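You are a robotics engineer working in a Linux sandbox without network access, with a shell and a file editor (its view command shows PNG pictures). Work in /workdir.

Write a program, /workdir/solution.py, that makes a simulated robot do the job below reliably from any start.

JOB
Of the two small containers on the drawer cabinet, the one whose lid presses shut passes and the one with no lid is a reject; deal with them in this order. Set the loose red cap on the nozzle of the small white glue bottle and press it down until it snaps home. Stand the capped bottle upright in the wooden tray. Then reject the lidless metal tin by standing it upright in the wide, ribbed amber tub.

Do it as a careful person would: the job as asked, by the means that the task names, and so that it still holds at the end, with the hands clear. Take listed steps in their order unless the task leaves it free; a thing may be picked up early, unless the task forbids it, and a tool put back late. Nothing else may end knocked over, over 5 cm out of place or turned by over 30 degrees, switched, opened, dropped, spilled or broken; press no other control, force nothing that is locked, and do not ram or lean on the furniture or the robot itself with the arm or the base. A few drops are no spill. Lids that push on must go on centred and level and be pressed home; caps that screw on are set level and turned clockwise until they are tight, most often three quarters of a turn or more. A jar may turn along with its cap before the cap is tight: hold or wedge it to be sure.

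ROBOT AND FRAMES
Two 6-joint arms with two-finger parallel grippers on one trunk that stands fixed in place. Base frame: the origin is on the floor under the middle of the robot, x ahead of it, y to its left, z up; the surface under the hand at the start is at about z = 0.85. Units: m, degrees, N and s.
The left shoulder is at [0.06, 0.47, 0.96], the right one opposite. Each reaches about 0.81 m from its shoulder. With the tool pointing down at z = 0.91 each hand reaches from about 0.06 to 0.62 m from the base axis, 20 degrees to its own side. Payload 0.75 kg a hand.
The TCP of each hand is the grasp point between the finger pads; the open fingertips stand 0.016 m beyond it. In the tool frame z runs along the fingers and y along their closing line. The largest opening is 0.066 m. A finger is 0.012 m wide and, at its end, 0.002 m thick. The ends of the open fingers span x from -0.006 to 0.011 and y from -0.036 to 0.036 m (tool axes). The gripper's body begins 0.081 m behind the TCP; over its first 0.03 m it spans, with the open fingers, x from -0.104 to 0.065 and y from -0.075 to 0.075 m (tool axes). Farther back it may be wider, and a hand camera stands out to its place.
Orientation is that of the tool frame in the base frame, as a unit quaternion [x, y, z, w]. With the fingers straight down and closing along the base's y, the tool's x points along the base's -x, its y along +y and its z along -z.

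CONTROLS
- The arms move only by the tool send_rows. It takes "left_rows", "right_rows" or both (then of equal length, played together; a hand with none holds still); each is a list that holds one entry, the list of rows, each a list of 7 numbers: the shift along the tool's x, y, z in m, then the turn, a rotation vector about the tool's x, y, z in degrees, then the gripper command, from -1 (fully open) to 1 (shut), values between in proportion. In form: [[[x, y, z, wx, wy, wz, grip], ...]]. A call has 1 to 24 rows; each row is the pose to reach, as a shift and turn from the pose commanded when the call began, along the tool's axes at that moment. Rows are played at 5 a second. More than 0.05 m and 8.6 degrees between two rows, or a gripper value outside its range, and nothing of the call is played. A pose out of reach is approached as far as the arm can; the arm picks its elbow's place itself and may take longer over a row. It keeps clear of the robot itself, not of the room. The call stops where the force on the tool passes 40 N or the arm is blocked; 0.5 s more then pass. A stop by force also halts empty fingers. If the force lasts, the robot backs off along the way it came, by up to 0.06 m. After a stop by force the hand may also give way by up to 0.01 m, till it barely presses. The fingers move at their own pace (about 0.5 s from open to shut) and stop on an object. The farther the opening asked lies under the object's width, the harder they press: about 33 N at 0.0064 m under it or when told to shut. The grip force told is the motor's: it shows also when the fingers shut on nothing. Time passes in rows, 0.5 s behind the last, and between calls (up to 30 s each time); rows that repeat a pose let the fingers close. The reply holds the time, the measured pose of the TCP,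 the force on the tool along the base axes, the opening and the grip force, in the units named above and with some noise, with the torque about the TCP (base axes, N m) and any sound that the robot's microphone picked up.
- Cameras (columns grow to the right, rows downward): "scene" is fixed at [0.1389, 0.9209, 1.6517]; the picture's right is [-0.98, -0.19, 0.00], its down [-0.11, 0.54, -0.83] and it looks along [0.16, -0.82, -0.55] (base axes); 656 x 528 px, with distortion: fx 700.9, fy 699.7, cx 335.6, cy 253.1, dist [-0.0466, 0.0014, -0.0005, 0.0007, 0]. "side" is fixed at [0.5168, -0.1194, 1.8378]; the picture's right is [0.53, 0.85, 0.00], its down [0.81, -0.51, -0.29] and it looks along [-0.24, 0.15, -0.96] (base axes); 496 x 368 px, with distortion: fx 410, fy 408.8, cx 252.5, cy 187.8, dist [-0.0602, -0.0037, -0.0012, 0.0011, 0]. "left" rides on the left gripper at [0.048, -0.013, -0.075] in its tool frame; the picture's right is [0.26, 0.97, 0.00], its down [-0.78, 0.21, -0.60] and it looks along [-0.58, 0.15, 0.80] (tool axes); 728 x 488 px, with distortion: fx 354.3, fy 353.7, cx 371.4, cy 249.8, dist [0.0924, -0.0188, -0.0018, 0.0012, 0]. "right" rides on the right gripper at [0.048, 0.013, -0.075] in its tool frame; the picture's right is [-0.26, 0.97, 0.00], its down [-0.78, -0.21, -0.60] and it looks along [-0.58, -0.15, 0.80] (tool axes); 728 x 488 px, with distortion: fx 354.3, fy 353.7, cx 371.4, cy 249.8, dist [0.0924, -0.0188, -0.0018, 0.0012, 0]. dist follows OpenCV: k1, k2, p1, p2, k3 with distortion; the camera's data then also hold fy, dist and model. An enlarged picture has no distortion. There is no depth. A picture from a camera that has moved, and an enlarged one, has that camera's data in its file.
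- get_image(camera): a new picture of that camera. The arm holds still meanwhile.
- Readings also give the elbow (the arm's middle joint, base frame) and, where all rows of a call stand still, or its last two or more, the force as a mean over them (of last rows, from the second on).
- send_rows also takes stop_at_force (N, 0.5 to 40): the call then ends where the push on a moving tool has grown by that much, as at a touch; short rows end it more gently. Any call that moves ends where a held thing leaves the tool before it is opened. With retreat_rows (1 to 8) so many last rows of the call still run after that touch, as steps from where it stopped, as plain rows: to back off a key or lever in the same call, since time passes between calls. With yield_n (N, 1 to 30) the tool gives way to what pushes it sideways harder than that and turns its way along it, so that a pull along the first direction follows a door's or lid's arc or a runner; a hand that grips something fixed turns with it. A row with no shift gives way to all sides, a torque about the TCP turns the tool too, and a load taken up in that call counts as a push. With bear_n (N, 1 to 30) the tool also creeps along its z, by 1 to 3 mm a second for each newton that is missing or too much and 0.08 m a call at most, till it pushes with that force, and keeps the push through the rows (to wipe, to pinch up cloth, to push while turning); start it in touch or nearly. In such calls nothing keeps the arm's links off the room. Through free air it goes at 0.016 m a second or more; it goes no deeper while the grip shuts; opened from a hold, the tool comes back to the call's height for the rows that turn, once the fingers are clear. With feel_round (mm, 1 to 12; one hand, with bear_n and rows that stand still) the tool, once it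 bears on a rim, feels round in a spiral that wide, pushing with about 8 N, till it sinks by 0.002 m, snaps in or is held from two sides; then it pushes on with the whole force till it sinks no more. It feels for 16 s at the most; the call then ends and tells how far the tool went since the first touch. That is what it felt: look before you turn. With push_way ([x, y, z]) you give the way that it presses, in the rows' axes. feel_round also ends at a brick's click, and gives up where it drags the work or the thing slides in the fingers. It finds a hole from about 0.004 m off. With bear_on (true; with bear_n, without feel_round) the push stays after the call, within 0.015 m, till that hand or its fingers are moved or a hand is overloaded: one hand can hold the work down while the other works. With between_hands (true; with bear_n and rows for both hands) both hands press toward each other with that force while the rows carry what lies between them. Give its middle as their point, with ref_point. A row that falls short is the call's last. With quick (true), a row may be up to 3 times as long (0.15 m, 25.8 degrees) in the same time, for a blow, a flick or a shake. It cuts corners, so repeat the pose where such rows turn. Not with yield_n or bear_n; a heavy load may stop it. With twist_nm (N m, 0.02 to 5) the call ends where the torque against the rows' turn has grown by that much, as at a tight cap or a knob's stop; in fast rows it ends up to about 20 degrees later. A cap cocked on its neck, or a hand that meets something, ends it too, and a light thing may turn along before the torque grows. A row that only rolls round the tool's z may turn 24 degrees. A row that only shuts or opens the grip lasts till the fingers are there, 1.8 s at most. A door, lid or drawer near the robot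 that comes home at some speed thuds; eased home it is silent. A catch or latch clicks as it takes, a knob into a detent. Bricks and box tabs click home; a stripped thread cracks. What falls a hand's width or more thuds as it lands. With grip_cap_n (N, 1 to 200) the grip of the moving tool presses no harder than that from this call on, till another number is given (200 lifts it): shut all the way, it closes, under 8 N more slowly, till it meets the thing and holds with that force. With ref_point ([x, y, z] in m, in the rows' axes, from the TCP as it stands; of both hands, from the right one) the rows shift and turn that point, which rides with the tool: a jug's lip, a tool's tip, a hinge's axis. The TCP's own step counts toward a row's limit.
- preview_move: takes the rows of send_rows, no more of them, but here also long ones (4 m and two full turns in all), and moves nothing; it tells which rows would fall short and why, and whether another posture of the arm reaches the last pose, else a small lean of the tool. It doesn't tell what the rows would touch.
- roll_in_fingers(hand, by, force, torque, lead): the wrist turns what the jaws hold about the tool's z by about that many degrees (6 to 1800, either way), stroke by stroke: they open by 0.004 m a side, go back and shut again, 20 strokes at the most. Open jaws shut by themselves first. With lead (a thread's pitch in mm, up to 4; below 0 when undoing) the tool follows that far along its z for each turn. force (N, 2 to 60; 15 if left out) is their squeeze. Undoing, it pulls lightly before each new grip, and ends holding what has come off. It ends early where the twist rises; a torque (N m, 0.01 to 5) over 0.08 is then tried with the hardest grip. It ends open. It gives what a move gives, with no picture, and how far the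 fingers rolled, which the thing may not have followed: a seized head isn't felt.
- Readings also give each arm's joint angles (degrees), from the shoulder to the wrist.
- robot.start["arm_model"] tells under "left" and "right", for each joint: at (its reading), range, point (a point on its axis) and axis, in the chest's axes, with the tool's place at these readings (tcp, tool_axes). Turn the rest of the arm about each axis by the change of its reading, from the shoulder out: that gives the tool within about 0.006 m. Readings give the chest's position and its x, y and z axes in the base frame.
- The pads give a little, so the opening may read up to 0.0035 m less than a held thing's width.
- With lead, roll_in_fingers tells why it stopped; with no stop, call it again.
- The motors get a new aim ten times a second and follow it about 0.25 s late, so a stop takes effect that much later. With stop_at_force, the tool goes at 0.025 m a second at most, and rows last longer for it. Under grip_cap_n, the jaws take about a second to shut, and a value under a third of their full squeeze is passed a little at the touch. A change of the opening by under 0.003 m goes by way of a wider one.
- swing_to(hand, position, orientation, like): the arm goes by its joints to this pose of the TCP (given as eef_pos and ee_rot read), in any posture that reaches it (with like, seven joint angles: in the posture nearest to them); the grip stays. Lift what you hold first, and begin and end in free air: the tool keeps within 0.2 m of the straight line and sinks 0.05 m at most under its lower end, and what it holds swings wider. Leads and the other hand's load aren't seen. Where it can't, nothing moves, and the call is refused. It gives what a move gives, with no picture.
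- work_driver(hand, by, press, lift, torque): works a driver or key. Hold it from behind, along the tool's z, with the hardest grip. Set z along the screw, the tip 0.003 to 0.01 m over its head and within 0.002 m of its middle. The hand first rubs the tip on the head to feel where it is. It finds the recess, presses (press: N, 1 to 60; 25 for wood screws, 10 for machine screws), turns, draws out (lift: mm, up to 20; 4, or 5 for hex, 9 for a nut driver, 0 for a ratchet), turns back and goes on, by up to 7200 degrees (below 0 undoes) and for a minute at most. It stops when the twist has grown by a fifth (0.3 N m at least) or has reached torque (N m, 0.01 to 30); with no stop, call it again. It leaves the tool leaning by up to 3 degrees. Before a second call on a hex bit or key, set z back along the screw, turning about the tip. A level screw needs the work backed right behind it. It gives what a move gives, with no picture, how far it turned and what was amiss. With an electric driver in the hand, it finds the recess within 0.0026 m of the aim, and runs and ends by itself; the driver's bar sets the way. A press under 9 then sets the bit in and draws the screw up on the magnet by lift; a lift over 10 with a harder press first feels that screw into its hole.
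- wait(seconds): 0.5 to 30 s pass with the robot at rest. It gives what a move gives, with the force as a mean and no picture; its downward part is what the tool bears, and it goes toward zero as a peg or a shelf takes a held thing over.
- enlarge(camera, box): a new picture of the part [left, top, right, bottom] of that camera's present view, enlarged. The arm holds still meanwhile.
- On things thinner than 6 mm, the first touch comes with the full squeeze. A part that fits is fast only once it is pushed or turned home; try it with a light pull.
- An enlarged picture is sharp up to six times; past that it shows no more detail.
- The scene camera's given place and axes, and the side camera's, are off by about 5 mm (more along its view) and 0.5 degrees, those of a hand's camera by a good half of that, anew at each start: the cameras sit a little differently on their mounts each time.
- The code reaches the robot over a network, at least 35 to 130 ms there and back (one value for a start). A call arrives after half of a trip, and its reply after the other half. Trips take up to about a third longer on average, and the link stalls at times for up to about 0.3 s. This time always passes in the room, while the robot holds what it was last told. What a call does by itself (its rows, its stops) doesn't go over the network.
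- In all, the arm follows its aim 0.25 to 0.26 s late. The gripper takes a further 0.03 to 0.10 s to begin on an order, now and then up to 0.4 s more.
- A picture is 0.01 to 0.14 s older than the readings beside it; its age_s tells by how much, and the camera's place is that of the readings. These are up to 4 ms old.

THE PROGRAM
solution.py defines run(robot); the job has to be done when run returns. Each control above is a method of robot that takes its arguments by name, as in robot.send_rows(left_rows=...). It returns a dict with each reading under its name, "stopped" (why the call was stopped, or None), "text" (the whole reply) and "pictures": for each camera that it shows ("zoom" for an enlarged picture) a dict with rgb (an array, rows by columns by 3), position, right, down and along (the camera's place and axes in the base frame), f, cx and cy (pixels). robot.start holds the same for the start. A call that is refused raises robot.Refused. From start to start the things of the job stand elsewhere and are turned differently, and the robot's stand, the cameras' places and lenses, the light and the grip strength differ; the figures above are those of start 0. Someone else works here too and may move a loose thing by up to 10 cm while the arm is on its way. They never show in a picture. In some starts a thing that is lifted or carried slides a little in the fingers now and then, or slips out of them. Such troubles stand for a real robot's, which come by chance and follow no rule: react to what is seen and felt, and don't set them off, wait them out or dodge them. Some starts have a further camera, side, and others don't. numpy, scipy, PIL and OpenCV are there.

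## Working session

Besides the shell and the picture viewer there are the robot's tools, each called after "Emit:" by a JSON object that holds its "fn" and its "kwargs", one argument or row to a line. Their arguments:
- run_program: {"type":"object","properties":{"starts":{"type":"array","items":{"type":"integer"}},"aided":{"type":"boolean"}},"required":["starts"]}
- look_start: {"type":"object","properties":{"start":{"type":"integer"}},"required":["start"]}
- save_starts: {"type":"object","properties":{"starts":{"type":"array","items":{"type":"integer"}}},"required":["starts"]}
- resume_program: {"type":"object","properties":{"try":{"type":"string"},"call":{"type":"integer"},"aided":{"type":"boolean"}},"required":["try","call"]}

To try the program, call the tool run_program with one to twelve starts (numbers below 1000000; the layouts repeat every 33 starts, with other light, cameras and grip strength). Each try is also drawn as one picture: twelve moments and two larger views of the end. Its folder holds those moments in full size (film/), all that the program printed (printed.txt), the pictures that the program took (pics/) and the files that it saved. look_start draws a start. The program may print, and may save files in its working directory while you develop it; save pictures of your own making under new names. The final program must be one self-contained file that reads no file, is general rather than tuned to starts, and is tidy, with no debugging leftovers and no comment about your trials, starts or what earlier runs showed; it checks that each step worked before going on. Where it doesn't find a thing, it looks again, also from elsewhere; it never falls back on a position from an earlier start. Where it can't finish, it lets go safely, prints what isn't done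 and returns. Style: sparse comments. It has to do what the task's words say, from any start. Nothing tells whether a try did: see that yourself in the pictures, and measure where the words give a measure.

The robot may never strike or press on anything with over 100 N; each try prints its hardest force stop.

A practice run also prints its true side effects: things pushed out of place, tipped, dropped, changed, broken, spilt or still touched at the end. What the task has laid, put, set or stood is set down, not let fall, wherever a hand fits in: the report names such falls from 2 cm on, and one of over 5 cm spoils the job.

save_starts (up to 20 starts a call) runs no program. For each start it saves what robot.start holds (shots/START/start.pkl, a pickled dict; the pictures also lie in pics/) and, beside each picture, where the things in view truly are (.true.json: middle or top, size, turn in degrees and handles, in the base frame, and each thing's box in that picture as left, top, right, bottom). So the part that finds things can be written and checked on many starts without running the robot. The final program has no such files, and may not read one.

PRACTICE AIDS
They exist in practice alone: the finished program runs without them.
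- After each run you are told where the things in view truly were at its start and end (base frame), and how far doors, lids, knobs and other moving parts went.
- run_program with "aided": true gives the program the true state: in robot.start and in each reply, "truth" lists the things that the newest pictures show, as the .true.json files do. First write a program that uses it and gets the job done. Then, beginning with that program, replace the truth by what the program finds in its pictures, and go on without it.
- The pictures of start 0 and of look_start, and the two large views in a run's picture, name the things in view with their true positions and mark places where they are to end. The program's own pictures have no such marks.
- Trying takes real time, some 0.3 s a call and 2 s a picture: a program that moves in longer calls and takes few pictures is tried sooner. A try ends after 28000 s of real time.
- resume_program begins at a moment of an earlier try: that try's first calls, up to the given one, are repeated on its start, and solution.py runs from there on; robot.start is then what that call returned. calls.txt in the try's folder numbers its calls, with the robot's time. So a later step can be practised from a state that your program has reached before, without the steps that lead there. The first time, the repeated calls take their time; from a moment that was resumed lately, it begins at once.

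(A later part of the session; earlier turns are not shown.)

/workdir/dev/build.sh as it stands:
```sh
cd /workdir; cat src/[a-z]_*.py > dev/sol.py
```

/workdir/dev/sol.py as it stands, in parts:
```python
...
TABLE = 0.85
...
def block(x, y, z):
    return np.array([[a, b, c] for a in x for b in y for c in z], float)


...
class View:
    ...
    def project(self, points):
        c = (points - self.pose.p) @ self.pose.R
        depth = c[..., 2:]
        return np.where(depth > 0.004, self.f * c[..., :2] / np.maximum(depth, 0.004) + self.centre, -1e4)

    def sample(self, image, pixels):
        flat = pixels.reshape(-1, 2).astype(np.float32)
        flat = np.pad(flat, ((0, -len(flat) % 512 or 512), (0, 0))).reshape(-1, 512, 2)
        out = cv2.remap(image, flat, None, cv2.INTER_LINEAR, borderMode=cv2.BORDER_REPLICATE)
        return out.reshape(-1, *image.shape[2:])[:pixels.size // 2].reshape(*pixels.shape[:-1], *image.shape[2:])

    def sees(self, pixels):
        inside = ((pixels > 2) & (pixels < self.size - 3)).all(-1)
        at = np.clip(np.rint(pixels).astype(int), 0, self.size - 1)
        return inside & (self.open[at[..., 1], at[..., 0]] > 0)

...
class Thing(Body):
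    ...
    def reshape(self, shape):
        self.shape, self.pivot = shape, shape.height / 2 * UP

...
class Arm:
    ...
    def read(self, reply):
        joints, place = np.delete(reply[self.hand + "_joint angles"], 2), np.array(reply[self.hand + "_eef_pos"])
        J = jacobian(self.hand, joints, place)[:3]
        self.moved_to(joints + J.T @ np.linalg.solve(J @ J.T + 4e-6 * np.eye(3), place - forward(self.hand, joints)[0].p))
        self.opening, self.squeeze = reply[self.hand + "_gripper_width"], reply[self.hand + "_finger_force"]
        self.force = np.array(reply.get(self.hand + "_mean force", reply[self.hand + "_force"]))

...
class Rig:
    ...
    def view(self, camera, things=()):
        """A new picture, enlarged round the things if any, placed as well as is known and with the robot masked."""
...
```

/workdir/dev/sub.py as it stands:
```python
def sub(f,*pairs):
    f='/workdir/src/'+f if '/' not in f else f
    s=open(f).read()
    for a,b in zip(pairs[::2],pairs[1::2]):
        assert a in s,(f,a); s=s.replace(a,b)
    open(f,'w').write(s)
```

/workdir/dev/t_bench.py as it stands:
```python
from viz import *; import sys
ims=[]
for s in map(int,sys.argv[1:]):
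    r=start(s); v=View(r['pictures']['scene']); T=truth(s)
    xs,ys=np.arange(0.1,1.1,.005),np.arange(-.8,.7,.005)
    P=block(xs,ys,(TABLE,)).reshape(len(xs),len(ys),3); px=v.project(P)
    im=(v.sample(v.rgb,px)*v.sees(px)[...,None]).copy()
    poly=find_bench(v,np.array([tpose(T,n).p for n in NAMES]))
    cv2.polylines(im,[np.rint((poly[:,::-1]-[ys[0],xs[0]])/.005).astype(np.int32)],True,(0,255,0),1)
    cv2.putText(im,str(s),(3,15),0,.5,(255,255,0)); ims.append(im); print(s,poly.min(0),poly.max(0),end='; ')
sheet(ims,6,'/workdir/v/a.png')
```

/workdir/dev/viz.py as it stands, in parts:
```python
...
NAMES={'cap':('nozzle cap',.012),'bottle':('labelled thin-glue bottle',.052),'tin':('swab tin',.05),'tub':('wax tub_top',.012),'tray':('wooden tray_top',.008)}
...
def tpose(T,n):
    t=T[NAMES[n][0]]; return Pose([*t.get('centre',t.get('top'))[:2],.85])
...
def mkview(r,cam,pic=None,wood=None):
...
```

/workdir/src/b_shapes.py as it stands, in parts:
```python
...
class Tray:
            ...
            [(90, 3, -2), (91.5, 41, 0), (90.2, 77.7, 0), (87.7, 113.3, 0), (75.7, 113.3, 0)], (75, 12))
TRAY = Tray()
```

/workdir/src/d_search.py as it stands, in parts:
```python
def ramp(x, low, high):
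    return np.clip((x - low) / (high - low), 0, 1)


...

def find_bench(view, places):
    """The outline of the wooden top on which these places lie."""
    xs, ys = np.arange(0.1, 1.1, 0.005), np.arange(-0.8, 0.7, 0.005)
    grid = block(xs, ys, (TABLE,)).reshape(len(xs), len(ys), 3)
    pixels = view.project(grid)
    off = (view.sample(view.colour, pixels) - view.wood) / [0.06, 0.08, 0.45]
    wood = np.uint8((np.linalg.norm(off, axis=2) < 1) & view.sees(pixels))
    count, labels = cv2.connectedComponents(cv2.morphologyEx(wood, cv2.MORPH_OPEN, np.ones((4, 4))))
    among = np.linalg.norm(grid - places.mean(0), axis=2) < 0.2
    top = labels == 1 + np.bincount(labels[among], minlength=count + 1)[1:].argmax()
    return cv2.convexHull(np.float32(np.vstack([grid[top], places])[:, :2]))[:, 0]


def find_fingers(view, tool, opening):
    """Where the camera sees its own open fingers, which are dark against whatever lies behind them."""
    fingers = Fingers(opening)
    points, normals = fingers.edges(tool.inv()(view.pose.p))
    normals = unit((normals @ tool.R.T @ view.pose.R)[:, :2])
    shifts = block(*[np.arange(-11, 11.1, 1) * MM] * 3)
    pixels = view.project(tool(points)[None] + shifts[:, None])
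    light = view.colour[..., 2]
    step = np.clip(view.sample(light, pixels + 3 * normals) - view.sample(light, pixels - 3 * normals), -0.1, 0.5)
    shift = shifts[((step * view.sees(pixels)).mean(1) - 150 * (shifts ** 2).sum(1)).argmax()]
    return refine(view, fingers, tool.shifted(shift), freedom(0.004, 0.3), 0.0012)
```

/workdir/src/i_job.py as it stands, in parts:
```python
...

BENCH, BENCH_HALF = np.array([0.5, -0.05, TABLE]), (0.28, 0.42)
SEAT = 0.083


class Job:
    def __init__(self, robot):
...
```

View /workdir/v/a.png

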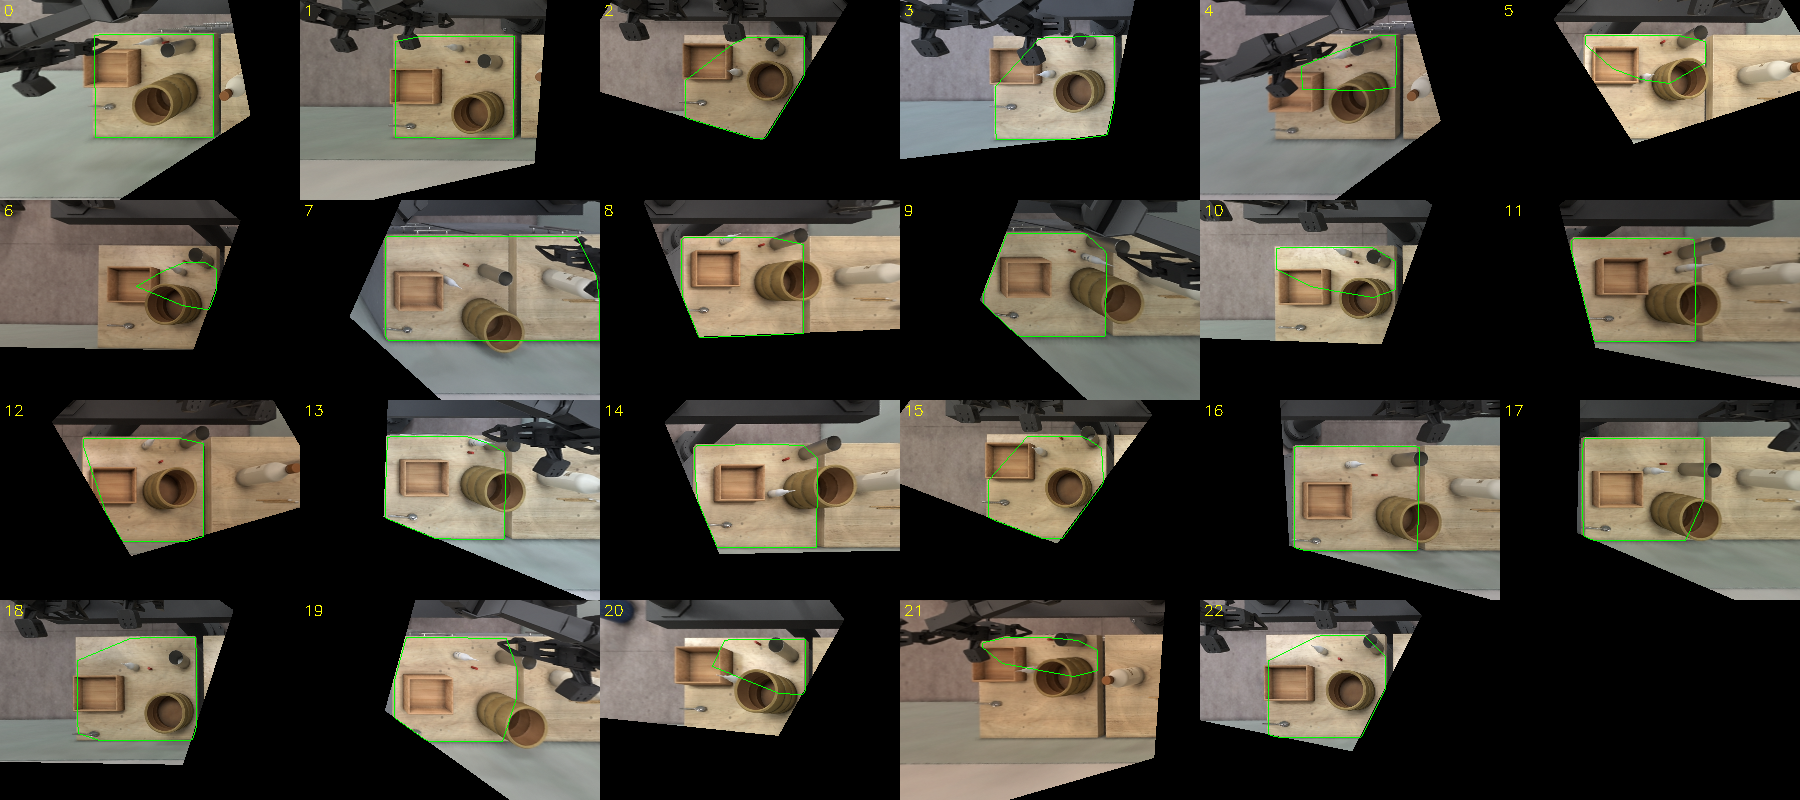

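```bash
cd /workdir/dev && python - <<'EOF'
import re
s=open('/workdir/src/d_search.py').read()
a=s.index('def find_bench'); b=s.index('def find_fingers(')
s=s[:a]+'''def find_bench(view):
    """The middle of the cabinet's top: wood within its edges, and something else just beyond them."""
    step = 0.005
    xs, ys = np.arange(0.1, 1.0, step), np.arange(-0.7, 0.6, step)
    grid = block(xs, ys, (TABLE,)).reshape(len(xs), len(ys), 3)
    pixels = view.project(grid)
    off = np.linalg.norm((view.sample(view.colour, pixels) - view.wood) / [0.06, 0.08, 0.4], axis=2)
    wood = (1 - 2 * ramp(off, 0.6, 1.2)) * view.sees(pixels)
    within = lambda grown: cv2.boxFilter(wood, -1, [int(n) | 1 for n in 2 * (BENCH_HALF + grown)[::-1] / step],
                                         normalize=False, borderType=cv2.BORDER_CONSTANT)
    score = 2.1 * within(0) - within(0.02) - within(-0.02)
    return grid.reshape(-1, 3)[np.where(np.abs(grid - BENCH).max(2) < 0.15, score, -np.inf).argmax()]


'''+s[b:]
open('/workdir/src/d_search.py','w').write(s)
from sub import sub
sub('i_job.py','''BENCH, BENCH_HALF = np.array([0.5, -0.05, TABLE]), (0.28, 0.42)
SEAT = 0.083


''','')
sub('b_shapes.py','''TRAY = Tray()
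''','''TRAY = Tray()
SEAT = 0.083
BENCH, BENCH_HALF = np.array([0.55, -0.06, TABLE]), np.array([0.26, 0.3])
''')
sub('/workdir/dev/t_bench.py',"poly=find_bench(v,np.array([tpose(T,n).p for n in NAMES]))","v=mkview(r,'scene'); c=find_bench(v); poly=c[:2]+BENCH_HALF*[[1,1],[1,-1],[-1,-1],[-1,1]]","print(s,poly.min(0),poly.max(0),end='; ')","print(s,c[:2],end='; ')")
EOF
sh build.sh; python t_bench.py $(seq 0 22)
```

```text
0 [ 0.53 -0.04]; 1 [ 0.53 -0.04]; 2 [ 0.54 -0.08]; 3 [ 0.53 -0.03]; 4 [ 0.53 -0.13]; 5 [ 0.53 -0.08]; 6 [ 0.58 -0.01]; 7 [ 0.54 -0.08]; 8 [ 0.54 -0.09]; 9 [ 0.52 -0.08]; 10 [ 0.59 -0.12]; 11 [ 0.55 -0.13]; 12 [ 0.55 -0.09]; 13 [ 0.54 -0.08]; 14 [ 0.58 -0.03]; 15 [ 0.54 -0.06]; 16 [ 0.59 -0.03]; 17 [ 0.55 -0.08]; 18 [ 0.54 -0.12]; 19 [ 0.54 -0.02]; 20 [ 0.55 -0.08]; 21 [ 0.53 -0.11]; 22 [ 0.52 -0.18]; 
```

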